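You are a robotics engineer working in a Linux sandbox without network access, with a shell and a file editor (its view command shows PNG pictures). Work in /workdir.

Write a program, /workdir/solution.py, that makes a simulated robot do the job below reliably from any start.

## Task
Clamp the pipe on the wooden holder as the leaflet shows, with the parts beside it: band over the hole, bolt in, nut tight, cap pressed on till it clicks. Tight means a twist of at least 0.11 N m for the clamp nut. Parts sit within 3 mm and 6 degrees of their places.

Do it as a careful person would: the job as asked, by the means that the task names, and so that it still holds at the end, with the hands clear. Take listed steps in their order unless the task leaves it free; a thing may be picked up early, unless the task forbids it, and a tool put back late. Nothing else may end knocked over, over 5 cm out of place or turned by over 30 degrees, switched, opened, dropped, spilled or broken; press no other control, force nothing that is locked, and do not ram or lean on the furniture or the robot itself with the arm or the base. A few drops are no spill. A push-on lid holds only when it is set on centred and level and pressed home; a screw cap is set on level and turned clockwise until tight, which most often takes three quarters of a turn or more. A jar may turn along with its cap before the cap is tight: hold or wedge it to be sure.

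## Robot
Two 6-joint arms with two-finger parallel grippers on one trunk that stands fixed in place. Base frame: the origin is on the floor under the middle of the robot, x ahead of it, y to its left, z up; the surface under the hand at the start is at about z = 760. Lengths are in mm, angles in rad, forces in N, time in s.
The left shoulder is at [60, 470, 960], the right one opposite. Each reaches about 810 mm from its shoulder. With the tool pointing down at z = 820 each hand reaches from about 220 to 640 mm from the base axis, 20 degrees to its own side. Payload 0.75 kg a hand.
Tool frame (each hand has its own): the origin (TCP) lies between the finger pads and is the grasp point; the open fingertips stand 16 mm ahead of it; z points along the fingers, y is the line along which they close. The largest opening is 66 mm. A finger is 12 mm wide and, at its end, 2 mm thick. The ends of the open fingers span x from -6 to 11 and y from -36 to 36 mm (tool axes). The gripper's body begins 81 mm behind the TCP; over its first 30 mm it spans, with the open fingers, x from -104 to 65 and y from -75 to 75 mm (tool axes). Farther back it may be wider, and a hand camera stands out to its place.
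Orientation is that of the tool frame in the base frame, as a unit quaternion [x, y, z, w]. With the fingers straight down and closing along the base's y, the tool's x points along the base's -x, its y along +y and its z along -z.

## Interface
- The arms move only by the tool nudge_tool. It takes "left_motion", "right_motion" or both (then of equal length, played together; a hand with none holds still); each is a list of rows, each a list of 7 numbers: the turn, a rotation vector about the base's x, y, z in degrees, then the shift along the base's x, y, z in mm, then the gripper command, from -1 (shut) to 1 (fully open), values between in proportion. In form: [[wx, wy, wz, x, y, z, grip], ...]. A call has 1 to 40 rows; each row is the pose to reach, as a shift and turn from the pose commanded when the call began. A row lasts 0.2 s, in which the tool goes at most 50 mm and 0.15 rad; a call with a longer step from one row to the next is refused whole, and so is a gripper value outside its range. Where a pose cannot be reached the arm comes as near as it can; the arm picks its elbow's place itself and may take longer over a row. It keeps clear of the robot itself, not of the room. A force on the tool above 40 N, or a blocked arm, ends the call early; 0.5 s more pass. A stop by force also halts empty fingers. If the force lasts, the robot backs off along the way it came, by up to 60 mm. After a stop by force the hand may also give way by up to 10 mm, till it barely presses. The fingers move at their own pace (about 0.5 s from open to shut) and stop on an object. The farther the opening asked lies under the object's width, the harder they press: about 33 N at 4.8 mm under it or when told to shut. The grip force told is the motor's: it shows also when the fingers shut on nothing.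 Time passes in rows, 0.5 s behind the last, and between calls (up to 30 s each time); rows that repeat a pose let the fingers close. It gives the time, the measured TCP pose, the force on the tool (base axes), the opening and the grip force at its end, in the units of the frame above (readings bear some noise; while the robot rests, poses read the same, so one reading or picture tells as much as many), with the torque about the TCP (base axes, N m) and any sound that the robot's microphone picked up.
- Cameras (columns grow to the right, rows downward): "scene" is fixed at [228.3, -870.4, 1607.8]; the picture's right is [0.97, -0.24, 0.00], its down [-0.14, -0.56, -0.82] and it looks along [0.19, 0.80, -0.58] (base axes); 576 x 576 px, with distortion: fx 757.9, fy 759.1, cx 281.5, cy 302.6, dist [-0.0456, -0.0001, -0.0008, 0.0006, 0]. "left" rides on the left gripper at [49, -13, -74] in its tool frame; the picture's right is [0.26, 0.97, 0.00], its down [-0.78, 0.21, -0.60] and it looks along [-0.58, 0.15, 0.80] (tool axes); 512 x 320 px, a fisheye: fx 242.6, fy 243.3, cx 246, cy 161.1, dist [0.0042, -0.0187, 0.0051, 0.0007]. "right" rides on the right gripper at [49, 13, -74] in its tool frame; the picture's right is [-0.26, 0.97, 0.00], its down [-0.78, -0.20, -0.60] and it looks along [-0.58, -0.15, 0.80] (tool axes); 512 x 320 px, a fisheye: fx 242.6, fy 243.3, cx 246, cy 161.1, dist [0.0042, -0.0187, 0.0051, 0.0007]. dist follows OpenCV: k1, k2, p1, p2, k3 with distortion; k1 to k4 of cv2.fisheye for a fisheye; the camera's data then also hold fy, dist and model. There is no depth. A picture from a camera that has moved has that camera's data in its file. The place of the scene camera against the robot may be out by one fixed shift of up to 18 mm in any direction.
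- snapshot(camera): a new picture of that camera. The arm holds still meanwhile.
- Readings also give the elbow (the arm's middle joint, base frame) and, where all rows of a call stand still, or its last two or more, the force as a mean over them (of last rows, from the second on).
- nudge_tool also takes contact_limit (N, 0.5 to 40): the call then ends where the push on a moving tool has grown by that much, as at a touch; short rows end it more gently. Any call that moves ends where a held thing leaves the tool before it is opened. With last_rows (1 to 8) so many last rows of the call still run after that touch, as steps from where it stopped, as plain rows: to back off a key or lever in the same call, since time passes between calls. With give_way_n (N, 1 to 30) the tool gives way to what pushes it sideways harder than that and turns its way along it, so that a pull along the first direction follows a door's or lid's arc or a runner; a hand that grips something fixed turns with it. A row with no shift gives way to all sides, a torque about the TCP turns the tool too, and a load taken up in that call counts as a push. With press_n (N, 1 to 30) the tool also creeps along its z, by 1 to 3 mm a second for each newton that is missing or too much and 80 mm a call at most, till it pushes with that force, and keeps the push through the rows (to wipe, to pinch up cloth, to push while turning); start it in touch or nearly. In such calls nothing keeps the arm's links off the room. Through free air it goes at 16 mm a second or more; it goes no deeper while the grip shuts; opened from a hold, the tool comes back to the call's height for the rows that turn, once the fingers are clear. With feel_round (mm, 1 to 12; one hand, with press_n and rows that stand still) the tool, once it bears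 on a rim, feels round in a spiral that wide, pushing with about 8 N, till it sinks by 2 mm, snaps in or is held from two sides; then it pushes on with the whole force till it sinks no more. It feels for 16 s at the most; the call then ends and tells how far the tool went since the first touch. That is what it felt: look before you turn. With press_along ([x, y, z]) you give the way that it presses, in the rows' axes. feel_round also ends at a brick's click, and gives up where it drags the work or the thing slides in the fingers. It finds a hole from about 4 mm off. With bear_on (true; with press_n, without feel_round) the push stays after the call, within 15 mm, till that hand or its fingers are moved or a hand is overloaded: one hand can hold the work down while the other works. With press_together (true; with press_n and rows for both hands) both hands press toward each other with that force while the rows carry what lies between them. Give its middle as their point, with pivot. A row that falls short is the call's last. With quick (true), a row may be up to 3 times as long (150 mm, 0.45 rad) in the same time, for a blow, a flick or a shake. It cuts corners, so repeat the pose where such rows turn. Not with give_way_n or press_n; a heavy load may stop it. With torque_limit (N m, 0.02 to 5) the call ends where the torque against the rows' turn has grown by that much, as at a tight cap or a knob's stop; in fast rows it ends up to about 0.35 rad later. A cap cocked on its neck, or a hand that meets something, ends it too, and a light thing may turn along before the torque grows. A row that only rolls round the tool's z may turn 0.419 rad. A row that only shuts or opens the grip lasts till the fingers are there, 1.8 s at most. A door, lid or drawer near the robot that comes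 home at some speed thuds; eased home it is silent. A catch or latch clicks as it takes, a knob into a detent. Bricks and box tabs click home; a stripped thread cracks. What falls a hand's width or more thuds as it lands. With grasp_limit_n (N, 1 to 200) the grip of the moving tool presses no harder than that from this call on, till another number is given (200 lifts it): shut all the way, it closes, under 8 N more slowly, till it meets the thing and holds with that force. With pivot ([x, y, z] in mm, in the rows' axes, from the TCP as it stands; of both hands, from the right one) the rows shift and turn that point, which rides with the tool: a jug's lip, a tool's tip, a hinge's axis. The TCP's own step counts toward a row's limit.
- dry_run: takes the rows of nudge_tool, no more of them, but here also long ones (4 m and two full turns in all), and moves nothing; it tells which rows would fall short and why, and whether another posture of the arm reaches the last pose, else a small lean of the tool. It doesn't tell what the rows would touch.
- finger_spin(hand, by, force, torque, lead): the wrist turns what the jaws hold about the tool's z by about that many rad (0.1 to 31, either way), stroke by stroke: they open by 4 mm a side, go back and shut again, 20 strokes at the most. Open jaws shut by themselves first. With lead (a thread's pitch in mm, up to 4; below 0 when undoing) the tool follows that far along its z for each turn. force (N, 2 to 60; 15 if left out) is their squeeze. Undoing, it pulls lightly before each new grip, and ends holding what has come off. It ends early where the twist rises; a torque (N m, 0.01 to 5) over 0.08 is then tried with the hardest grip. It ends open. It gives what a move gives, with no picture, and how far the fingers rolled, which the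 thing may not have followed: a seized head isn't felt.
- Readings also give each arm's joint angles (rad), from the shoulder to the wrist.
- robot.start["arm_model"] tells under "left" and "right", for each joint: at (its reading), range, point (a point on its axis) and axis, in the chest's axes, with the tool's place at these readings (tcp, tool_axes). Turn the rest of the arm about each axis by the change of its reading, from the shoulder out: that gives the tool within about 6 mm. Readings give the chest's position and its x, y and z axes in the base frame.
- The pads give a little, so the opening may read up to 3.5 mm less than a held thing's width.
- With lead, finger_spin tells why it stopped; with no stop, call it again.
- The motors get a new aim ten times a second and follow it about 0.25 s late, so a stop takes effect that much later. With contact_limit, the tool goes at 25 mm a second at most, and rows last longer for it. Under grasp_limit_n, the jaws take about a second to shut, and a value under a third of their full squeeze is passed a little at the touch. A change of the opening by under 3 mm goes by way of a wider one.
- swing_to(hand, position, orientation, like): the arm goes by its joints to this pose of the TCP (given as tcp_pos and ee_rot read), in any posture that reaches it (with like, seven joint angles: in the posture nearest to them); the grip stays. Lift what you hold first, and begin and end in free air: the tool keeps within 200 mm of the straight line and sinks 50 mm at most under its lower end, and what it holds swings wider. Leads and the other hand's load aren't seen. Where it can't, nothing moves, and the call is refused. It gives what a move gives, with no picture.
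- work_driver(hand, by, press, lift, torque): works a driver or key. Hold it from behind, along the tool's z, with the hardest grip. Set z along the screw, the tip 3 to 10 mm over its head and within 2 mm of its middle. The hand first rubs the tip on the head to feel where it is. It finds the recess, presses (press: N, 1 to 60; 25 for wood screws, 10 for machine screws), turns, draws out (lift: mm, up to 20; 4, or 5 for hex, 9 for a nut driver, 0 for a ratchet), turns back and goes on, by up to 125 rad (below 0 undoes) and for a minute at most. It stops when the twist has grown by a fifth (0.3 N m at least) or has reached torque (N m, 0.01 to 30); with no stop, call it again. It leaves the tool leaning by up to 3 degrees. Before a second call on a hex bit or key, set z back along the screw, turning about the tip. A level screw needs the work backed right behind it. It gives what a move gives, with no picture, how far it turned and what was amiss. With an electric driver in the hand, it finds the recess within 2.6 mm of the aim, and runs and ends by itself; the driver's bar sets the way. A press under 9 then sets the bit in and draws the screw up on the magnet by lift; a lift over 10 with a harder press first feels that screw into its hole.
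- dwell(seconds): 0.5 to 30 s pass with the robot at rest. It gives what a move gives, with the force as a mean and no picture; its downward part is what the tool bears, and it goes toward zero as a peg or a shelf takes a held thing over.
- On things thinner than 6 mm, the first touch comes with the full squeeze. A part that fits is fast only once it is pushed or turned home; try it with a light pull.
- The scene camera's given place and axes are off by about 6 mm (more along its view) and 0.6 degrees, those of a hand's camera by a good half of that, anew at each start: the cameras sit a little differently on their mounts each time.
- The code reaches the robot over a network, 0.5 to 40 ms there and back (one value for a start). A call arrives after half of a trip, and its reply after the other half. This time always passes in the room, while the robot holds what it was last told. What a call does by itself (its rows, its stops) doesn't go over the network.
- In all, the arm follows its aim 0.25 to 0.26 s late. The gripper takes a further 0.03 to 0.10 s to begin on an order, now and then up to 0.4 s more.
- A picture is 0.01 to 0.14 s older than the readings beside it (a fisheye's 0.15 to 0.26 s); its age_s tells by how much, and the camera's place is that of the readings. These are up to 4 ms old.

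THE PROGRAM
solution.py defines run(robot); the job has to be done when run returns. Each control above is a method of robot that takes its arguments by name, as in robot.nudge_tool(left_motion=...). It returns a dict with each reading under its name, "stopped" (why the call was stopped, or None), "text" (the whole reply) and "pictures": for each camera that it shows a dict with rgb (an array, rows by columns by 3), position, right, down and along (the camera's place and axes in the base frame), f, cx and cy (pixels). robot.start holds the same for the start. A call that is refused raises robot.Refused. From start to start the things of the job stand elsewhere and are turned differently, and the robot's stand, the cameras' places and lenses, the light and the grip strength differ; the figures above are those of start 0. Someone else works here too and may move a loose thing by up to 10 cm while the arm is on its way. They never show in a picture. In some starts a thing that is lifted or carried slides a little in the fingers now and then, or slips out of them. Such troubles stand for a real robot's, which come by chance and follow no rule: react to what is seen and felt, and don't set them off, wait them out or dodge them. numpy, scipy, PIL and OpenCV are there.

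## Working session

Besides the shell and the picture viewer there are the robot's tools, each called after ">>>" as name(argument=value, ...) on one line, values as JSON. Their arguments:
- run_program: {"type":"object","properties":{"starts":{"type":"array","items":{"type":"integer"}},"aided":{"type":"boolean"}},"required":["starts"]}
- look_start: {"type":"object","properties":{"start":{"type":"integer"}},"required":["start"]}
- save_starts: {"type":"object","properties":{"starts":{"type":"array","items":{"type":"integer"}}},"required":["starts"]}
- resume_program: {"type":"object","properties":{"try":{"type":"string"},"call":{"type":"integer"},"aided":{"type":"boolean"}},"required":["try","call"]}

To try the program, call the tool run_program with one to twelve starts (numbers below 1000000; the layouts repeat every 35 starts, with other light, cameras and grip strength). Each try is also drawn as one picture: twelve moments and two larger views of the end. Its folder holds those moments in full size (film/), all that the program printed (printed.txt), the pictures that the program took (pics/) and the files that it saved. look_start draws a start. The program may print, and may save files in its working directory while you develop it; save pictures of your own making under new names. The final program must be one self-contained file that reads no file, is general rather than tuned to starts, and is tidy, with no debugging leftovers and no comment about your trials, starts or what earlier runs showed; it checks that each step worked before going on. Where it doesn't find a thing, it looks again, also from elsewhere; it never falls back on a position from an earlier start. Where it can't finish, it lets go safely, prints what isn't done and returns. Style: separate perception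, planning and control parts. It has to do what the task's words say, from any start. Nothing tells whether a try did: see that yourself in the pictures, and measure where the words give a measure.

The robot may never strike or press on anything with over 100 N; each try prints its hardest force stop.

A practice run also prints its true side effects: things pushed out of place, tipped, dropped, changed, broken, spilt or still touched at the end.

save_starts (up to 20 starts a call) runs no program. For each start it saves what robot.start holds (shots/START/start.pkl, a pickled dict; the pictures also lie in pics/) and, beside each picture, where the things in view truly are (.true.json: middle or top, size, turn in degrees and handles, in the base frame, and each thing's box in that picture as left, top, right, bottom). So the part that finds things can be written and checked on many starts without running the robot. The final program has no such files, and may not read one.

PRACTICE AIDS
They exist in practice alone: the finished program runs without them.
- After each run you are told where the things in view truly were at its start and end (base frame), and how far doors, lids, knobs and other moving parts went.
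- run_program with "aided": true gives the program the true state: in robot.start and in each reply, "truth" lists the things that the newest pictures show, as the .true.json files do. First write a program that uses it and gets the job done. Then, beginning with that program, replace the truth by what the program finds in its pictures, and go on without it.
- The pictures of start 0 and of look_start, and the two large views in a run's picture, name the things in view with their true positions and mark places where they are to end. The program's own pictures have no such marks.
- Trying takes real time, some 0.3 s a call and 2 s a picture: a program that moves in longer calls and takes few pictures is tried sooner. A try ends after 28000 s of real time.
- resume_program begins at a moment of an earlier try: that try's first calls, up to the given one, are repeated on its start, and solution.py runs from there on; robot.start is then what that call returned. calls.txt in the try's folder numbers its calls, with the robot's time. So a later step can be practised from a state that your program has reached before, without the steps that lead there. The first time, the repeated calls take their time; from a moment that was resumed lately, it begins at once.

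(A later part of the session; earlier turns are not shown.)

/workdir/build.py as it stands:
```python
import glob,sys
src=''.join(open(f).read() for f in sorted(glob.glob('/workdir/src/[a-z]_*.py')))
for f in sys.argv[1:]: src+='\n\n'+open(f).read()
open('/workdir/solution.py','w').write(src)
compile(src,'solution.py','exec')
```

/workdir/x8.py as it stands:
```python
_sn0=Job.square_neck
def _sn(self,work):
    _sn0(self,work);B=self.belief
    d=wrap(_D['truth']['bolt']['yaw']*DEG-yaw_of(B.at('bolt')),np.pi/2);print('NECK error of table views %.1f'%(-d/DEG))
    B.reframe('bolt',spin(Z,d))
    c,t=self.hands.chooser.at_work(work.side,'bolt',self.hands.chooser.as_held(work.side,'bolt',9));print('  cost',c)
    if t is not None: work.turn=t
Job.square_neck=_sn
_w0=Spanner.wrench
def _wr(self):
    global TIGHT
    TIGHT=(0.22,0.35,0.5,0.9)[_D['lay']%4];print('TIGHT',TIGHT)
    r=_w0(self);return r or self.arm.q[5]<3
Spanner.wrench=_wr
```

```bash
cd /workdir; cat src/k_control.py src/m_handling.py src/m_scout.py
```

```text
# ======================================================================================
# Control: one arm
# ======================================================================================

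PLAY = np.array([5.0, 11, 7.5, 2.2, 1.0, 5.0]) * 1e-3   # an aim leads by this before its joint moves
SCATTER = np.array([1.2, 1.7, 2.5, 0, 0, 0]) * 1e-3      # how surely a big joint stops where it should
STIFFNESS = np.array([40, 200, 240, 60, 80, 15]) * 1e3   # N mm a radian
OPEN_GAP = 66.0
ROLL = np.eye(6)[5]


class Trouble(Exception):
    """A step did not work."""


def sag(q):
    """How far gravity pulls the joints from their aims."""
    return np.array([0, 0.012 * np.sin(q[1] + 0.2) + 0.010 * np.sin(q[1] + q[2]), 0.009, 0, 0, 0])


class Arm:
    """Moves one arm; poses are true poses of the tool in the base frame.

    The joints are springs with friction. lead tells how far each spring is wound; it is learned
    anew in free air and only reckoned on while the hand touches something.
    """

    def __init__(self, robot, belief, side):
        self.robot, self.belief, self.side = robot, belief, side
        self.lead, self.holding, self.partner = np.zeros(6), None, None
        self.reply, self.heard = robot.start, ''
        self.grip = float(np.clip(2 * self.gap / OPEN_GAP - 1, -1, 1))
        picture = Picture(robot.start['pictures'][side])
        belief.add_arm(side, self._read(), inverse(forward(side, self._read())) @ picture.told)
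        self.target = self.q

    @property
    def q(self):
        return self.belief.joints[self.side]

    @property
    def aim(self):
        return self.q + self.lead - sag(self.q)

    @property
    def tool(self):
        return self.belief.at(self.side)

    @property
    def gap(self):
        return self.reply[self.side + '_finger_gap']

    @property
    def force(self):
        """The force on the tool."""
        return np.array(self.reply[self.side + '_contact_force'])

    @property
    def twist(self):
        """The torque with which the wrist turns clockwise, in N m."""
        return -self.tool[:3, 2] @ self.reply[self.side + '_moment']

    def _read(self):
        """The joint angles, refined by the finer reading of the tool's place."""
        q = joints_of(self.side, self.reply)
        tool, _, motion = chain(self.side, q)
        rate = motion[:3] - skew(tool[:3, 3]) @ motion[3:]
        miss = self.reply[self.side + '_tcp_pos'] - tool[:3, 3]
        return q + rate.T @ np.linalg.solve(rate @ rate.T + 200 ** 2 * np.eye(3), miss)

    def _notice(self, reply):
        """Takes in a reply's readings and tells how far the joints have gone."""
        self.reply, before = reply, self.q
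        self.belief.moved(self.side, self._read())
        self.lead = self.lead - (self.q - before)
        return self.q - before

    def _play(self, aims, touching=False, **options):
        """Plays joint aims as rows; tells whether they all ran."""
        steps = [self.aim]
        for aim in aims:
            way = twist_of(inverse(forward(self.side, steps[-1])) @ forward(self.side, aim))
            n = int(max(np.linalg.norm(way[:3]) / 42, np.linalg.norm(way[3:]) / 0.14)) + 1
            steps += list(np.linspace(steps[-1], aim, n + 1)[1:])
        way, self.heard = 0, ''
        for first in range(0, len(steps) - 1, 40):
            start, *tools = (forward(self.side, aim) for aim in steps[first:first + 41])
            rows = [np.r_[rotvec_of(t[:3, :3] @ start[:3, :3].T) / DEG, t[:3, 3] - start[:3, 3],
                          self.grip].tolist() for t in tools]
            reply = self.robot.nudge_tool(**{self.side + '_motion': rows}, **options)
            way = way + self._notice(reply)
            self.partner._notice(reply)
            self.heard += str(reply.get('heard', ''))
            if reply['stopped']:
                break
        self.lead = aims[-1] + sag(self.q) - self.q
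        if reply['stopped']:
            self.lead, self.target = np.zeros(6), self.q
        elif not touching:
            self.lead = np.where(np.abs(way) > 0.0022, np.sign(way) * PLAY,
                                 np.clip(self.lead, -PLAY, PLAY))
        if self.holding and (self.gap < 3 or 'left the tool' in (reply['stopped'] or '')):
            raise Trouble(f'the {self.holding} slipped out of the fingers')
        return not reply['stopped']

    def follow(self, path, rest=0, touching=False, **options):
        """Goes through joint readings, leading each joint by the play of its friction."""
        last, lead, aims = self.target if touching else self.q, np.clip(self.lead, -PLAY, PLAY), []
        for q in path:
            lead = lead + (np.sign(q - last) * PLAY - lead) * np.minimum(0.9, np.abs(q - last) / 0.002)
            lead = np.where(q == last, 0.6 * lead, lead)
            last = self.target = q
            aims.append(q + lead - sag(q))
        return self._play(aims + aims[-1:] * rest, touching, **options)

    def line(self, goals, pace=20.0, touching=False, **options):
        """Goes straight to a pose, or through several, by pace mm a row."""
        tools = [self.belief.tool_at(self.side, self.target) if touching else self.tool]
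        for goal in np.reshape(goals, (-1, 4, 4)):
            start = tools[-1]
            way = twist_of(inverse(start) @ goal)
            n = int(max(np.linalg.norm(way[:3]), 120 * np.linalg.norm(way[3:])) / pace) + 1
            tools += [slerp(start, goal, (k + 1) / n) for k in range(n)]
        path = self.belief.joints_for(self.side, tools[1:])
        path[:, 5] = np.unwrap(np.r_[self.q[5], path[:, 5]])[1:].clip(-3.1, 3.1)
        return self.follow(path, touching=touching, **options)

    def _rate(self, spot):
        """How a point that rides with the tool moves with the joints, and how the tool turns."""
        motion = chain(self.side, self.q + self.belief.values[self.side + ' arm'])[2]
        return motion[:3] - skew(spot) @ motion[3:], motion[3:]

    def _errors(self, goal, point):
        """A point's miss of its goal, with turns counted at 30 mm, and its rate by the joints."""
        spot = apply(self.tool, point)
        shifts, turning = self._rate(spot)
        return np.r_[apply(goal, point) - spot, 30 * rotvec_of(goal[:3, :3] @ self.tool[:3, :3].T)], \
            np.vstack([shifts, 30 * turning])

    def miss(self, goal, point=(0, 0, TIP_Z)):
        return np.linalg.norm(self._errors(goal, point)[0])

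    def settle(self, goal, within=1.0, point=(0, 0, TIP_Z), tries=8):
        """Corrects what friction leaves over, sparing the big joints where the wrist will do."""
        for attempt in range(tries):
            miss, rate = self._errors(goal, point)
            if np.linalg.norm(miss) < within * (1 + 0.08 * attempt):
                return True
            options = []
            for used in itertools.product((0, 1), (0, 1), (0, 1), [1], [1], [1]):
                moves = rate * used
                step = np.linalg.solve(moves.T @ moves + 12 ** 2 * np.eye(6), moves.T @ miss) * used
                left = np.sum((miss - rate @ step) ** 2) + np.sum((moves * SCATTER) ** 2)
                options.append((left, step))
            step = min(options, key=lambda option: option[0])[1]
            step[2] = max(step[2], min(0, STRAIGHTEST - self.q[2]))
            n = int(np.abs(step).sum() / 0.06) + 1
            self.follow(np.linspace(self.q, self.q + step, n + 1)[1:])
        return self.miss(goal, point) < 1.7 * within

    def roll(self, angle, **options):
        """Turns the last joint alone; tells whether it went all the way."""
        self.target = self.target + angle * ROLL
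        steps = np.linspace(0, angle, int(abs(angle) / 0.135) + 2)[1:]
        return self._play(self.aim + np.outer(steps, ROLL), touching=True, **options)

    def push(self, force, spot, rows=6):
        """Winds the joints so that the hand presses with this force where it bears on something."""
        torque = self._rate(spot)[0].T @ force
        lead = torque / STIFFNESS + np.clip(torque / STIFFNESS, -PLAY, PLAY)
        self.target = self.q
        return self._play(np.linspace(self.aim, self.q + lead - sag(self.q), rows + 1)[1:], touching=True)

    def relax(self):
        """Unwinds the joints, so that the hand stays where it is when it lets go."""
        return self.push(np.zeros(3), self.tool[:3, 3], 2)

    def set_gap(self, gap, rows=2, **options):
        self.grip = float(np.clip(2 * gap / OPEN_GAP - 1, -1, 1))
        self._play([self.aim] * rows, touching=True, **options)
        return self.gap

# ======================================================================================
# Control: moving, taking and setting down
# ======================================================================================

SURE = 0.36   # the support that a part lying in plain view has at the least


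class Hands:
    """Both arms with their cameras, and what they do with any part."""

    def __init__(self, robot):
        self.robot, self.belief = robot, Belief()
        self.arms = {side: Arm(robot, self.belief, side) for side in SIDES}
        for side in SIDES:
            self.arms[side].partner = self.arms[other_side(side)]
        self.eyes = Eyes(robot, self.belief, self.arms)
        self.planner = Planner(self.belief, self.arms)
        self.chooser = Chooser(self.belief, self.planner)

    def go(self, side, goal):
        if not self.arms[side].follow(self.planner.route(side, goal), rest=2):
            raise Trouble(f'the {side} arm was stopped on its way')

    def park(self, side):
        home = pose((290, 340 if side == 'left' else -330, 1040), DOWN)
        if self.arms[side].miss(home) > 40:
            self.go(side, home)

    def make_way(self, side, tools):
        """Books these poses for an arm, and parks the other one if it is near them."""
        other = other_side(side)
        self.planner.booked = {side: list(self.belief.joints_for(side, tools)), other: []}
        if self.planner.room(other, self.arms[other].tool, ignore=BULK)[0] < 30:
            self.park(other)

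    def view(self, side, point, distance, **way):
        """Brings a camera to where it sees a point; tells whether there is such a place."""
        if self.arms[side].gap < OPEN_GAP - 8:
            self.arms[side].set_gap(OPEN_GAP, 1)
        goal = self.planner.view(side, point, distance, **way)
        if goal is not None:
            self.go(side, goal)
        return goal is not None

    def pick(self, side, name, grasp):
        """Closes a hand on a part; tells whether the part was still there."""
        arm, belief = self.arms[side], self.belief

        def goal(back=0.0):
            return pose(0.5 * back * Z) @ belief.at(name) @ grasp.at @ pose(-0.5 * back * Z)

        self.make_way(side, [goal(70), goal()])
        arm.set_gap(grasp.opening + 12, 1)
        self.go(side, goal(70))
        for back in (28, 8):
            if not self.eyes.look(side, name, least=0.8 * SURE):
                self.back_off(side)
                return False
            arm.line(goal(back), 12)
            arm.settle(goal(back), 0.3 + back / 10)
        arm.set_gap(grasp.opening, 1)
        self.eyes.look(side, name)
        arm.line(goal(2.5), 4)
        arm.settle(goal(1.5), 0.7, tries=4)
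        arm.line(goal(), 4, touching=True)
        if abs(arm.set_gap(0, 3) + 0.5 - grasp.width) > 3:
            arm.set_gap(grasp.opening)
            self.back_off(side)
            return False
        arm.holding = name
        belief.hang(name, side)
        belief.loosen(name, spread(1.0, 2.0))
        return True

    def lift(self, side):
        arm = self.arms[side]
        arm.line(pose(35 * Z) @ arm.tool, 9, rest=2)
        self.check_hold(side)

    def check_hold(self, side):
        """Sees how the part sits in the fingers, in which it may have slid or swung."""
        name, picture = self.arms[side].holding, self.eyes.picture(side)
        self.belief.loosen(name, spread(0.5, 1.5))
        if not self.eyes.see(picture, name):
            self.belief.loosen(name, spread(1.5, 5))

    def let_go(self, side, opening):
        arm, name = self.arms[side], self.arms[side].holding
        arm.relax()
        arm.holding = None
        self.belief.hang(name, 'holder')
        arm.set_gap(opening)
        self.belief.loosen(name, spread(0.8, 2.0))

    def back_off(self, side, way=45.0):
        arm = self.arms[side]
        arm.line(pose(0.5 * way * Z) @ arm.tool @ pose(-0.5 * way * Z), 8, rest=1)

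    def held_at(self, side, at):
        """The tool's pose that brings the held part to a pose."""
        return at @ self.belief.at(side, self.arms[side].holding)

    def put_down(self, side, at):
        arm, name = self.arms[side], self.arms[side].holding
        self.make_way(side, [self.held_at(side, at)])
        self.go(side, self.held_at(side, pose(25 * Z) @ at))
        self.check_hold(side)
        arm.line(self.held_at(side, pose(8 * Z) @ at), 6)
        arm.settle(self.held_at(side, pose(6 * Z) @ at), 1.5)
        for _ in range(3):
            above = self.belief.at(name)[2, 3] - at[2, 3]
            if above < 0.3:
                break
            arm.line(pose(-(above + 2.5) * Z) @ arm.tool, 2, touching=True)
        self.let_go(side, arm.gap + 14)
        self.eyes.on_table(name, pose(np.r_[self.belief.at(name)[:2, 3], at[2, 3]], at[:3, :3]), 2, 3)
        self.back_off(side)

    def lay_aside(self, side):
        """Sets down what a hand holds wherever there is room."""
        name = self.arms[side].holding
        at = self.chooser.free_place(side, name, self.arms[side].gap)
        if at is None:
            raise Trouble(f'there is no place to set the {name} down')
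        self.put_down(side, at)

# ======================================================================================
# Control: moving the cameras to find things
# ======================================================================================


class Scout:
    """Finds the things of the job, and finds them again when they are gone."""

    def __init__(self, hands):
        self.hands, self.belief, self.eyes = hands, hands.belief, hands.eyes
        self.shunned = {name: [] for name in LOOSE}   # places that proved wrong

    def on_holder(self, *point):
        return apply(self.belief.at('holder'), point)

    def picture_of(self, point, distance, sides=None, slant=0.0, **way):
        """A picture of a point from the nearer arm, the other one being out of the way."""
        hands = self.hands
        for side in sides or sorted(SIDES, key=lambda s: np.linalg.norm(SHOULDERS[s] - point)):
            hands.planner.booked = {s: [] for s in SIDES}
            hands.park(other_side(side))
            if hands.view(side, point, distance, bearing=easy_bearing(side, point) + slant, **way):
                return self.eyes.picture(side)
        return None

    def find_holder(self):
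        pictures = [self.eyes.picture(side, self.hands.robot.start['pictures'][side]) for side in SIDES]
        further = (self.picture_of(np.array([x, y, TABLE_Z]), 330, slant=slant, dip=50, over=170)
                   for x, slant in ((500, 0), (540, 25), (460, -25)) for y in (120, -20, 260))
        for picture in filter(None, itertools.chain(pictures, further)):
            self.eyes.find_holder(picture)
            if 'holder' in self.belief.known and self.confirm_holder():
                return
        raise Trouble('the holder was not found')

    def confirm_holder(self):
        """Looks at the holder from several sides, which also tells the errors of both arms."""
        belief, seen = self.belief, 0
        for side, slants in (('left', (20, -30)), ('right', (25, -15))):
            for slant, dip in zip(slants, (50, 38)):
                picture = self.picture_of(self.on_holder(-20, -20, 40), 210, [side], slant, dip=dip, over=90)
                seen += bool(picture and self.eyes.see(picture, 'holder', 0.3))
                if picture and 'leaflet' not in belief.known:
                    self.eyes.find_leaflet(picture)
        if seen < 2:
            belief.drop('holder')
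            belief.drop('leaflet')
        return seen >= 2

    def find_leaflet(self):
        for y, slant in ((60, 0), (0, -15), (120, 15)):
            if 'leaflet' not in self.belief.known:
                picture = self.picture_of(self.on_holder(130, y, 70), 370, None, slant, dip=28, over=150)
                if picture:
                    self.eyes.find_leaflet(picture)

    def sweep(self, survey, views):
        """Takes pictures until each open place of a survey is in so many of them."""
        points = survey.open_places()
        for _ in range(4 * views):
            lack = np.maximum(views - survey.views_of(points), 0)
            if (lack > 0).mean() < 0.06 and lack.max(initial=0) < views:
                return
            near = np.linalg.norm(points[:, None] - points, axis=2) < 130
            weights = near[(near @ lack ** 2).argmax()] * lack
            target = weights @ points / weights.sum()
            slant = (0, 30, -30)[len(survey.pictures) % 3]
            picture = self.picture_of(target, 215, None, slant, dip=62, over=100)
            if picture:
                self.eyes.see(picture, 'holder', 0.33)
                survey.add(picture)
            else:
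                points = points[np.linalg.norm(points - target, axis=1) > 60]

    def search(self, names, near=None, ways=slice(None)):
        """Finds parts on the table: round a place first, then all over, with ever more views."""
        for name in names:
            self.belief.drop(name)
        regions = [(self.on_holder(-30, -95, 0), (190, 290), ((2, 0.52), (3, 0.47), (5, 0.42)))]
        if near is not None:
            regions.insert(0, (near, (140, 140), ((2, 0.52), (3, 0.5))))
        for middle, reach, rounds in regions:
            survey = Survey(self.belief, middle, reach)
            for views, least in rounds:
                self.sweep(survey, views)
                for name in [name for name in names if name not in self.belief.known]:
                    worth, at = survey.find(name, self.shunned[name], ways)
                    if worth > least:
                        self.eyes.on_table(name, at, 4, 8)
                if self.belief.known.issuperset(names):
                    return survey
        for name in names:
            self.shunned[name] = []
        return survey

    def inspect(self, name):
        """Looks closely at a part from several sides; tells whether it is where it was thought."""
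        belief, eyes, misses, necks = self.belief, self.eyes, 0, []
        for slant in {'bolt': (0, 40, -40), 'nut': (0, 30)}.get(name, (0,)):
            picture = self.picture_of(belief.at(name)[:3, 3] + 6 * Z, 145, None, slant, dip=50, over=45)
            if picture is None:
                continue
            if name == 'nut':
                eyes.find_flats(picture)
            if not eyes.see(picture, name, SURE):
                return False
            if name == 'bolt':
                necks.append(neck_scores(picture, belief.at(name, picture.camera)))
        if necks:
            belief.reframe(name, spin(Z, NECK_TURNS[sum(necks).argmax()]))
        return True

    def locate(self, name):
        """Makes sure of a loose part's place, searching for it if need be."""
        belief = self.belief
        for _ in range(5):
            if name in belief.known and self.inspect(name):
                return
            near = belief.at(name)[:3, 3] if name in belief.slots else None
            if name in belief.known:
                self.shunned[name].append(near[:2])
            self.search([name], near)
            if name not in belief.known:
                break
        raise Trouble(f'the {name} was not found')
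```

```bash
cd /workdir; cat src/m_spanner.py src/n_job.py
```

```text
# ======================================================================================
# Control: running the nut down with the fingers
# ======================================================================================

PITCH = 1.59
FLAT = np.pi / 3
TIGHT = 0.22   # N m over the wrist's own friction


class Spanner:
    """Turns the nut stroke by stroke with the last joint, the hand standing over the bolt's place."""

    def __init__(self, work):
        self.work, self.arm, self.belief = work, work.arm, work.belief
        self.lean = next((lean for lean in range(0, 14, 2)
                          if solve(work.side, self.stance(NUT_SEAT, lean))[2] > 0.6), 14)
        self.stroke = FLAT * (5 if self.lean < 3 else 3 if self.lean < 7 else 2)

    def stance(self, height, lean, like=DOWN):
        """The tool's pose for a nut at this height, rolled like another pose."""
        spot = apply(self.belief.at('holder'), (BOLT_X, 0, height + 4.5))
        across = unit(np.cross(Z, spot - SHOULDERS[self.arm.side]))
        rot = turn(-across * lean * DEG) @ DOWN
        return pose(spot, rot) @ spin(Z, yaw_of(rot.T @ like)) @ pose((2.2 - TIP_Z) * Z)

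    def book(self):
        """Keeps the other arm away from all that the hand sweeps."""
        side, tool = self.arm.side, self.stance(NUT_SEAT + 5, self.lean)
        self.work.hands.make_way(side, tool @ turns(8))

    @property
    def height(self):
        return self.belief.at('nut', 'holder')[2, 3]

    def start(self):
        """Turns the nut, which is pressed on the bolt's end, onto the thread, and lets go."""
        arm, work = self.arm, self.work
        half = self.stroke / 2
        back, forth = max(-half, -2.7 - arm.q[5]), min(half, 2.7 - arm.q[5])
        arm.roll(back)
        arm.roll(forth - back, torque_limit=0.25)
        work.look('band')
        work.hands.let_go(work.side, 22)
        work.eyes.nut_on_bolt(self.height, yaw_of(self.belief.at('nut', 'holder')))
        work.look('band')

    def take_hold(self, force):
        arm = self.arm
        arm.roll(-FLAT * np.round((arm.q[5] + self.stroke / 2) / FLAT - 0.3))
        goal = self.stance(self.height, self.lean, arm.tool[:3, :3])
        arm.settle(goal, 1.0, tries=5)
        return arm.set_gap(0, 6, grasp_limit_n=force)

    def release(self, turned):
        arm = self.arm
        arm.relax()
        arm.set_gap(22, grasp_limit_n=200)
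        self.work.eyes.nut_on_bolt(max(NUT_SEAT, self.height - PITCH * turned / (2 * np.pi)),
                                   yaw_of(self.belief.at(arm.side, 'holder') @ pose(rot=DOWN)))

    def tighten(self):
        arm = self.arm
        for count in range(int(20 * np.pi / self.stroke) + 3):
            if not 11 < self.take_hold(15) < 19:
                raise Trouble('the fingers did not find the nut')
            before = arm.q[5]
            free = arm.roll(min(self.stroke, 2.9 - before), torque_limit=0.15)
            if not free and self.height < NUT_SEAT + 2.5 and self.wrench():
                self.release(arm.q[5] - before)
                return
            self.release(arm.q[5] - before)
            self.work.eyes.band_on_pipe(0, 0, 1.5, 1.5)
            self.work.look('band')
        raise Trouble('the nut did not get tight')

    def wrench(self):
        arm = self.arm
        arm.set_gap(0, 3, grasp_limit_n=200)
        for _ in range(25):
            if arm.q[5] > 3.0:
                return False
            arm.roll(2 * DEG)
            if arm.twist > TIGHT + 0.08:
                return True
        return False

# ======================================================================================
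# The job
# ======================================================================================

AWAY = {'band': -Y, 'bolt': -X, 'nut': Z, 'cap': -Y}   # how each part comes off the holder again
WATCH = {   # what the other hand looks at: the point, the dip, and the bearings of left and right
    'band': ((0, PIPE_END + 10, PIPE_Z), 30, (-45, 30)),
    'bolt': ((-45, -20, 45), 20, (-40, 60)),
    'nut': ((BOLT_X, 0, 62), 20, (-40, 60)),
    'cap': ((0, PIPE_END, PIPE_Z), 30, (-45, 30)),
}


class Fitting:
    """A part in one hand on its way to its place, while the other hand's camera watches.

    Places are poses of the part in the holder's frame.
    """

    def __init__(self, hands, side, name, turn_of_part):
        self.hands, self.belief, self.eyes = hands, hands.belief, hands.eyes
        self.side, self.arm, self.name, self.turn = side, hands.arms[side], name, turn_of_part
        self.watched = False

    @property
    def at(self):
        return self.belief.at(self.name, 'holder') @ inverse(self.turn)

    def tool(self, place):
        return self.hands.held_at(self.side, self.belief.at('holder') @ place @ self.turn)

    def approach(self, place):
        self.hands.make_way(self.side, [self.tool(p) for p in (place, *WORK[self.name])])
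        self.hands.go(self.side, self.tool(place))
        self.look()

    def watch(self, point=None, distance=175, dip=None):
        usual_point, usual_dip, bearings = WATCH[self.name]
        side = other_side(self.side)
        self.watched = self.hands.view(
            side, apply(self.belief.at('holder'), usual_point if point is None else point), distance,
            bearing=bearings[SIDES.index(side)], dip=dip or usual_dip, stiffness=2)

    def move(self, places, pace, **how):
        tools = [self.tool(place) for place in np.reshape(places, (-1, 4, 4))]
        if not self.arm.line(tools, pace, **{'rest': 1, **how}):
            raise Trouble(f'the {self.name} ran into something')

    def settle(self, place, within):
        nose = self.belief.at(self.name, self.side) @ MOUTHS.get(self.name, np.eye(4))
        self.arm.settle(self.tool(place), within, nose[:3, 3])

    def look(self, *names):
        """Takes pictures of the part, which may have slid a little, and of other things."""
        if self.arm.holding:
            self.belief.loosen(self.name, spread(0.3, 1.0))
        sides = [self.side] + [other_side(self.side)] * self.watched
        return {name for side in sides for name in self.eyes.look(side, 'holder', *names, self.name)}

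    def back_out(self):
        away = AWAY[self.name]
        way = away @ (WORK[self.name][0][:3, 3] - self.at[:3, 3])
        if way > -5:
            self.arm.relax()
            self.move(pose((way + 5) * away) @ self.at, 4)

    def let_go(self, opening, way=45.0):
        self.hands.let_go(self.side, opening)
        self.hands.back_off(self.side, way)


class Job:
    """The four steps of the leaflet, each of which checks its work and can be tried again."""

    def __init__(self, robot):
        self.hands = Hands(robot)
        self.belief, self.eyes, self.scout = self.hands.belief, self.hands.eyes, Scout(self.hands)
        self.done, self.mounted, self.work = [], set(), None

    def place_of(self, name):
        return self.belief.at(name, 'holder')

    @property
    def band_y(self):
        return self.place_of('band')[1, 3]

    def look_round(self):
        self.scout.find_holder()
        self.scout.find_leaflet()
        self.hands.chooser.bare = self.scout.search(LOOSE, ways=slice(0, 1)).bare

    def fetch(self, name):
        """Gets a part into a hand that can bring it to its place."""
        hands, chooser, mounted = self.hands, self.hands.chooser, name in self.mounted
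        for _ in range(7):
            if not mounted:
                self.scout.locate(name)
            plan = chooser.plan(name, direct=mounted)
            if plan is None:
                raise Trouble(f'no arm can bring the {name} to its place')
            side, grasp, alike, stop = plan
            self.belief.reframe(name, alike)
            if not hands.pick(side, name, grasp):
                continue
            if not mounted:
                hands.lift(side)
            if stop is not None:
                hands.put_down(side, stop)
                continue
            cost, turn_of_part = chooser.at_work(side, name, chooser.as_held(side, name, grasp.width))
            if np.isfinite(cost) or mounted:
                self.work = Fitting(hands, side, name, np.eye(4) if mounted else turn_of_part)
                return self.work
            hands.lay_aside(side)
        raise Trouble(f'the {name} did not get into the right hand')

    def slip_on(self, work):
        """Hooks a part's upper lip over the pipe's end, levels the part and pushes it on."""
        def place(*how):
            return on_pipe(work.name, *how)

        work.approach(place(-16, 2, NOSE))
        work.watch()
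        for _ in range(4):
            work.look()
            work.move(place(-8, 1.5, NOSE), 4)
            work.settle(place(-7, 1.5, NOSE), 1.0)
            work.look()
            work.settle(place(-6, 1.5, NOSE), 0.8)
            work.move([place(2, 1.5, NOSE), place(5, -2, NOSE - 1), place(9, -1.5, 4), place(17, -0.5)],
                      2, touching=True)
            work.look()
            if (work.at @ MOUTHS[work.name])[1, 3] > PIPE_END + 9:
                return
            work.move(place(-9, 1.5, NOSE), 4, touching=True)
        raise Trouble(f'the {work.name} did not go onto the pipe')

    # ---- the band ----

    def fit_band(self):
        work = self.fetch('band')
        if 'band' in self.mounted:
            work.watch()
        else:
            self.slip_on(work)
            self.mounted.add('band')
        work.move(pose((0, max(self.band_y, -55), PIPE_Z - 0.5)) @ spin(Y, 2 * DEG), 5, touching=True)
        y = 0.0
        for _ in range(5):
            work.look()
            if abs(self.band_y) < 1.0:
                break
            y -= 0.8 * self.band_y * (self.band_y > -20)
            work.move(pose((0, y, PIPE_Z - 0.5)), 5, touching=True, rest=2)
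        self.hands.let_go(work.side, 45)
        self.eyes.band_on_pipe(self.band_y, DROOP, 1.0, 1.0)
        self.hands.back_off(work.side)
        if 'band' not in work.look() or abs(self.band_y) > 2.7:
            raise Trouble('the band is not over the hole')

    # ---- the bolt ----
    # The loose band's lower lug lies on the block, so that the bolt's head cannot get under it
    # there. The band is therefore pushed to the block's edge, hooked from below, and brought back.

    def fit_bolt(self):
        work = self.fetch('bolt')
        work.approach(pose((-48, -10, 85)))
        self.square_neck(work)
        work.watch()
        self.shove_band(work)
        self.hook_band(work)
        self.carry_band(work)
        self.hands.let_go(work.side, 24)
        self.mounted.add('bolt')
        self.eyes.band_on_pipe(self.band_y, 0, 0.7, 0.7)
        self.eyes.bolt_in_slot(work.at[0, 3], work.turn)
        work.arm.line(pose(32 * Z) @ work.arm.tool, 6, rest=1)
        work.look('band')

    def square_neck(self, work):
        """Shows the bolt to the other camera, to learn how its square neck is turned."""
        work.watch((-48, -10, 92), 125, 12)
        pictures = []
        for angle in (-28, 28, 0):
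            work.move(pose((-48, -10, 85)) @ spin(Z, angle * DEG), 20, rest=2)
            pictures.append(self.eyes.picture(other_side(work.side)))
            self.eyes.see(pictures[-1], 'holder')
            self.eyes.see(pictures[-1], 'bolt')

    def shove_band(self, work):
        work.move([pose((-41, self.band_y + 28, z)) for z in (70, 45)], 6)
        work.look('band')
        work.settle(pose((-41, self.band_y + 28, 43)), 1.5)
        y = -13.0
        for _ in range(6):
            if self.band_y < -36.3:
                return
            work.move(pose((-41, y, 43)), 4 if self.band_y > -25 else 1.5, rest=2)
            self.eyes.band_on_pipe(min(self.band_y, work.at[1, 3] - 19.4), DROOP, 2, 1)
            work.look('band')
            y = work.at[1, 3] - 37.7 - self.band_y
        raise Trouble('the band did not slide')

    def hook_band(self, work):
        """Brings the bolt's head up under the lower lug, and its neck into the slot."""
        y = self.band_y
        work.move([pose(p) for p in ((-43, y + 27, 43), (-64, y + 27, 44), (-64, -40, 44))], 6)
        for _ in range(3):
            work.move(pose((-63, -40, 32)), 4)
            work.settle(pose((-60, -40, 31)), 1.0)
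            work.look('band')
            y = min(-39.5, self.band_y - 0.5)
            work.settle(pose((-56, y, 30.5)), 0.8)
            work.move(pose((-50, y, 31)), 1.5)
            self.belief.loosen('band', spread((0, 1, 0), 0))
            work.look('band')
            work.move([pose((-49, y, 34)), pose((-48, self.band_y, 41))], 1.5)
            self.eyes.band_on_pipe(self.band_y, 0, 1, 4)
            work.look('band')
            if roll_of(self.place_of('band')) > DROOP + 2.5 and self.wriggle(work, -42, 41.5):
                return
            work.move(pose((-64, self.band_y, 42)), 3)
            self.eyes.band_on_pipe(self.band_y, DROOP, 2, 1)
        raise Trouble('the bolt did not get under the lug')

    def wriggle(self, work, x, z):
        """Pushes the bolt along the slot, turning it to and fro where its neck sticks."""
        for reach in (0, 7, 14, 24, 45):
            y, start = self.band_y, work.at[0, 3]
            if reach:
                push = min(x, start + 4)
                work.move([pose((push, y, z)) @ spin(Z, k * reach * DEG) for k in (0, 1, -1, 0)], 5)
            work.move(pose((x, y, z)), 1.5)
            self.eyes.band_on_pipe(y, 1, 1, 3)
            work.look('band')
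            if work.at[0, 3] > x - 2.5:
                return True
        return False

    def carry_band(self, work):
        for _ in range(5):
            y = work.at[1, 3] - self.band_y
            if abs(self.band_y) < 0.9:
                break
            far = abs(self.band_y) > 10
            work.move(pose((-42, y - 2 * far, 42 if far else 41)), 3 if far else 1)
            self.eyes.band_on_pipe(work.at[1, 3] - y, 2, 1.5, 3)
            work.look('band')
        if abs(self.band_y) > 2.7:
            raise Trouble('the band did not come along with the bolt')
        if not self.wriggle(work, BOLT_X + 0.5, BOLT_Z + 1):
            raise Trouble('the bolt did not go to the end of the slot')
        work.move(pose((BOLT_X + 2, self.band_y, BOLT_Z - 1)), 1, touching=True, rest=2)
        self.belief.loosen('band', spread((0, 0.5, 0), (0, 2, 0)))
        work.look('band')

    # ---- the nut ----

    def fit_nut(self):
        if 'nut' not in self.mounted:
            self.start_nut(self.fetch('nut'))
        Spanner(self.work).tighten()
        self.work.arm.line(pose(35 * Z) @ self.work.arm.tool, 6, rest=1)
        self.work.look('band')

    def start_nut(self, work):
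        def place(height):
            return pose((*apply(self.place_of('bolt'), BOLT_H * Z)[:2], BOLT_Z + BOLT_H + height))

        work.approach(place(25))
        Spanner(work).book()
        work.watch()
        work.look('band', 'bolt')
        work.move(place(9), 4)
        work.settle(place(7), 1.0)
        work.look('band', 'bolt')
        work.settle(place(3), 0.5)
        work.move(place(-4), 1.5, touching=True, rest=2)
        work.look('band')
        Spanner(work).start()
        self.mounted.add('nut')

    # ---- the cap ----

    def fit_cap(self):
        work = self.fetch('cap')
        self.slip_on(work)
        work.move(on_pipe('cap', CAP_DEPTH + 4), 2, touching=True, rest=2)
        if not self.press_cap(work):
            raise Trouble('the cap did not click')
        self.mounted.add('cap')
        work.let_go(50, 60)
        work.look()

    def press_cap(self, work):
        along = self.belief.at('holder')[:3, 1]
        for push in (6, 10, 14, 18, 22, 26, 30, 34):
            ran = work.arm.push(push * along, self.belief.at('cap')[:3, 3])
            if work.arm.heard:
                return True
            if not ran:
                break
        return False

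    # ---- the whole ----

    def recover(self):
        """After a step went wrong: frees both hands and brings them out of the way."""
        hands, work = self.hands, self.work
        for side, arm in hands.arms.items():
            name = arm.holding
            if name and arm.gap < 3:
                arm.holding = None
                self.belief.hang(name, 'holder')
                arm.set_gap(30, 1)
                if name not in self.mounted:
                    self.belief.drop(name)
            elif name in self.mounted:
                hands.let_go(side, arm.gap + 12)
            elif name:
                if work and work.name == name:
                    work.back_out()
                hands.lay_aside(side)
            if not name or name in self.mounted or name not in self.belief.known:
                arm.set_gap(max(arm.gap + 4, 24))
                hands.back_off(side)
        self.work = None
        self.withdraw()

    def withdraw(self):
        self.hands.planner.booked = {side: [] for side in SIDES}
        for side in SIDES:
            self.hands.park(side)

    def run(self):
        steps = {'band': self.fit_band, 'bolt': self.fit_bolt, 'nut': self.fit_nut, 'cap': self.fit_cap}
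        self.look_round()
        for name, step in steps.items():
            for _ in range(3):
                try:
                    step()
                    self.done.append(name)
                    break
                except Trouble as trouble:
                    print(f'{name}: {trouble}')
                    self.recover()
            else:
                break
        self.withdraw()


def run(robot):
    Job(robot).run()
```

```bash
cd /workdir; python3 build.py hooks.py x8.py; wc -l solution.py
```

```text
2437 solution.py
```

>>> run_program(starts=[0,33], aided=true)

```text
start 0: the program crashed; ended at 489 s after 273 calls; force stops 0; side effects: none; picture: runs/018_start0/film.png
truly, at the start (base frame, mm): steel band clamp middle [640.0, -91.0, 773.0], turned -96.0 degrees; short carriage bolt middle [359.0, 30.0, 775.0], turned -17.0 degrees; clamp nut middle [435.0, 17.0, 764.0], turned 83.0 degrees; white end cap middle [399.0, -59.0, 773.0], turned -124.0 degrees; tall socket middle [406.0, 157.0, 792.0], turned -107.0 degrees
truly, at the end (base frame, mm): steel band clamp middle [500.0, 108.0, 810.0], turned -90.0 degrees; short carriage bolt middle [479.0, 108.0, 813.0], turned 85.0 degrees; clamp nut middle [487.0, 129.0, 805.0], turned -56.0 degrees; white end cap middle [399.0, -59.0, 773.0], turned -124.0 degrees; spare repair clamp sprung half middle [426.0, -581.0, 990.0], turned to 16.4 degrees (shut 0.0, open 60.0); spare repair clamp middle [420.0, -582.0, 965.0], turned -80.0 degrees; tall socket middle [406.0, 157.0, 792.0], turned -107.0 degrees; steel parts dish middle [620.0, -590.0, 981.0], turned -90.0 degrees
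truly, parts that move: spare repair clamp sprung half turns from 0 (shut) to 60 (open) degrees: 16.4 at the start, 16.4 to 16.4 on the way, 16.4 at the end; red supply valve lever turns from 0 (shut) to 90 (open) degrees: 0 at the start, 0 to 0 on the way, 0 at the end; blue bleed cock turns from 0 (shut) to 90 (open) degrees: 0 at the start, 0 to 0 on the way, 0 at the end; hose connector release collar slides from 0 (shut) to 4 (open) mm: -0 at the start, -0 to -0 on the way, -0 at the end
Traceback (most recent call last):
  File "solution.py", line 2418, in run
    try: _run0(_Robot(robot))
         ~~~~~^^^^^^^^^^^^^^^
  File "solution.py", line 2322, in run
    Job(robot).run()
    ~~~~~~~~~~~~~~^^
  File "solution.py", line 2310, in run
    step()
    ~~~~^^
  File "solution.py", line 2398, in g
    n=_D['calls'];r=f(self,*a,**kw);t=show and show(self,r,_D['calls']-n,*a,**kw)
                    ~^^^^^^^^^^^^^^
  File "solution.py", line 2231, in fit_nut
    Spanner(self.work).tighten()
    ~~~~~~~^^^^^^^^^^^
  File "solution.py", line 1897, in __init__
    self.work, self.arm, self.belief = work, work.arm, work.belief
                                             ^^^^^^^^
AttributeError: 'NoneType' object has no attribute 'arm'

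start 33: the program ran to its end; ended at 670 s after 381 calls; force stops 0; side effects: none; picture: runs/018_start33/film.png
truly, at the start (base frame, mm): steel band clamp middle [564.0, -147.0, 773.0], turned -58.0 degrees; short carriage bolt middle [337.0, -142.0, 775.0], turned -116.0 degrees; clamp nut middle [311.0, 28.0, 764.0], turned -8.0 degrees; white end cap middle [400.0, -256.0, 773.0], turned 68.0 degrees; tall socket middle [344.0, -62.0, 792.0], turned -68.0 degrees; clamp leaflet middle [604.0, 87.0, 854.0], turned -83.0 degrees
truly, at the end (base frame, mm): steel band clamp middle [450.0, -31.0, 810.0], turned -90.0 degrees; short carriage bolt middle [429.0, -31.0, 813.0], turned -88.0 degrees; clamp nut middle [430.0, -31.0, 824.0], turned -60.0 degrees; white end cap middle [466.0, -114.0, 810.0], turned -180.0 degrees; tall socket middle [344.0, -62.0, 792.0], turned -68.0 degrees; spare repair clamp sprung half middle [376.0, -731.0, 990.0], turned to 16.4 degrees (shut 0.0, open 60.0); spare repair clamp middle [370.0, -732.0, 965.0], turned -80.0 degrees
truly, parts that move: spare repair clamp sprung half turns from 0 (shut) to 60 (open) degrees: 16.4 at the start, 16.4 to 16.4 on the way, 16.4 at the end; blue bleed cock turns from 0 (shut) to 90 (open) degrees: 0 at the start, 0 to 0 on the way, 0 at the end; red supply valve lever turns from 0 (shut) to 90 (open) degrees: 0 at the start, 0 to 0 on the way, 0 at the end; hose connector release collar slides from 0 (shut) to 4 (open) mm: -0 at the start, -0 to -0 on the way, -0 at the end; gauge needle turns from 0 (shut) to 270 (open) degrees: -0 at the start, -0 to -0 on the way, -0 at the end
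```

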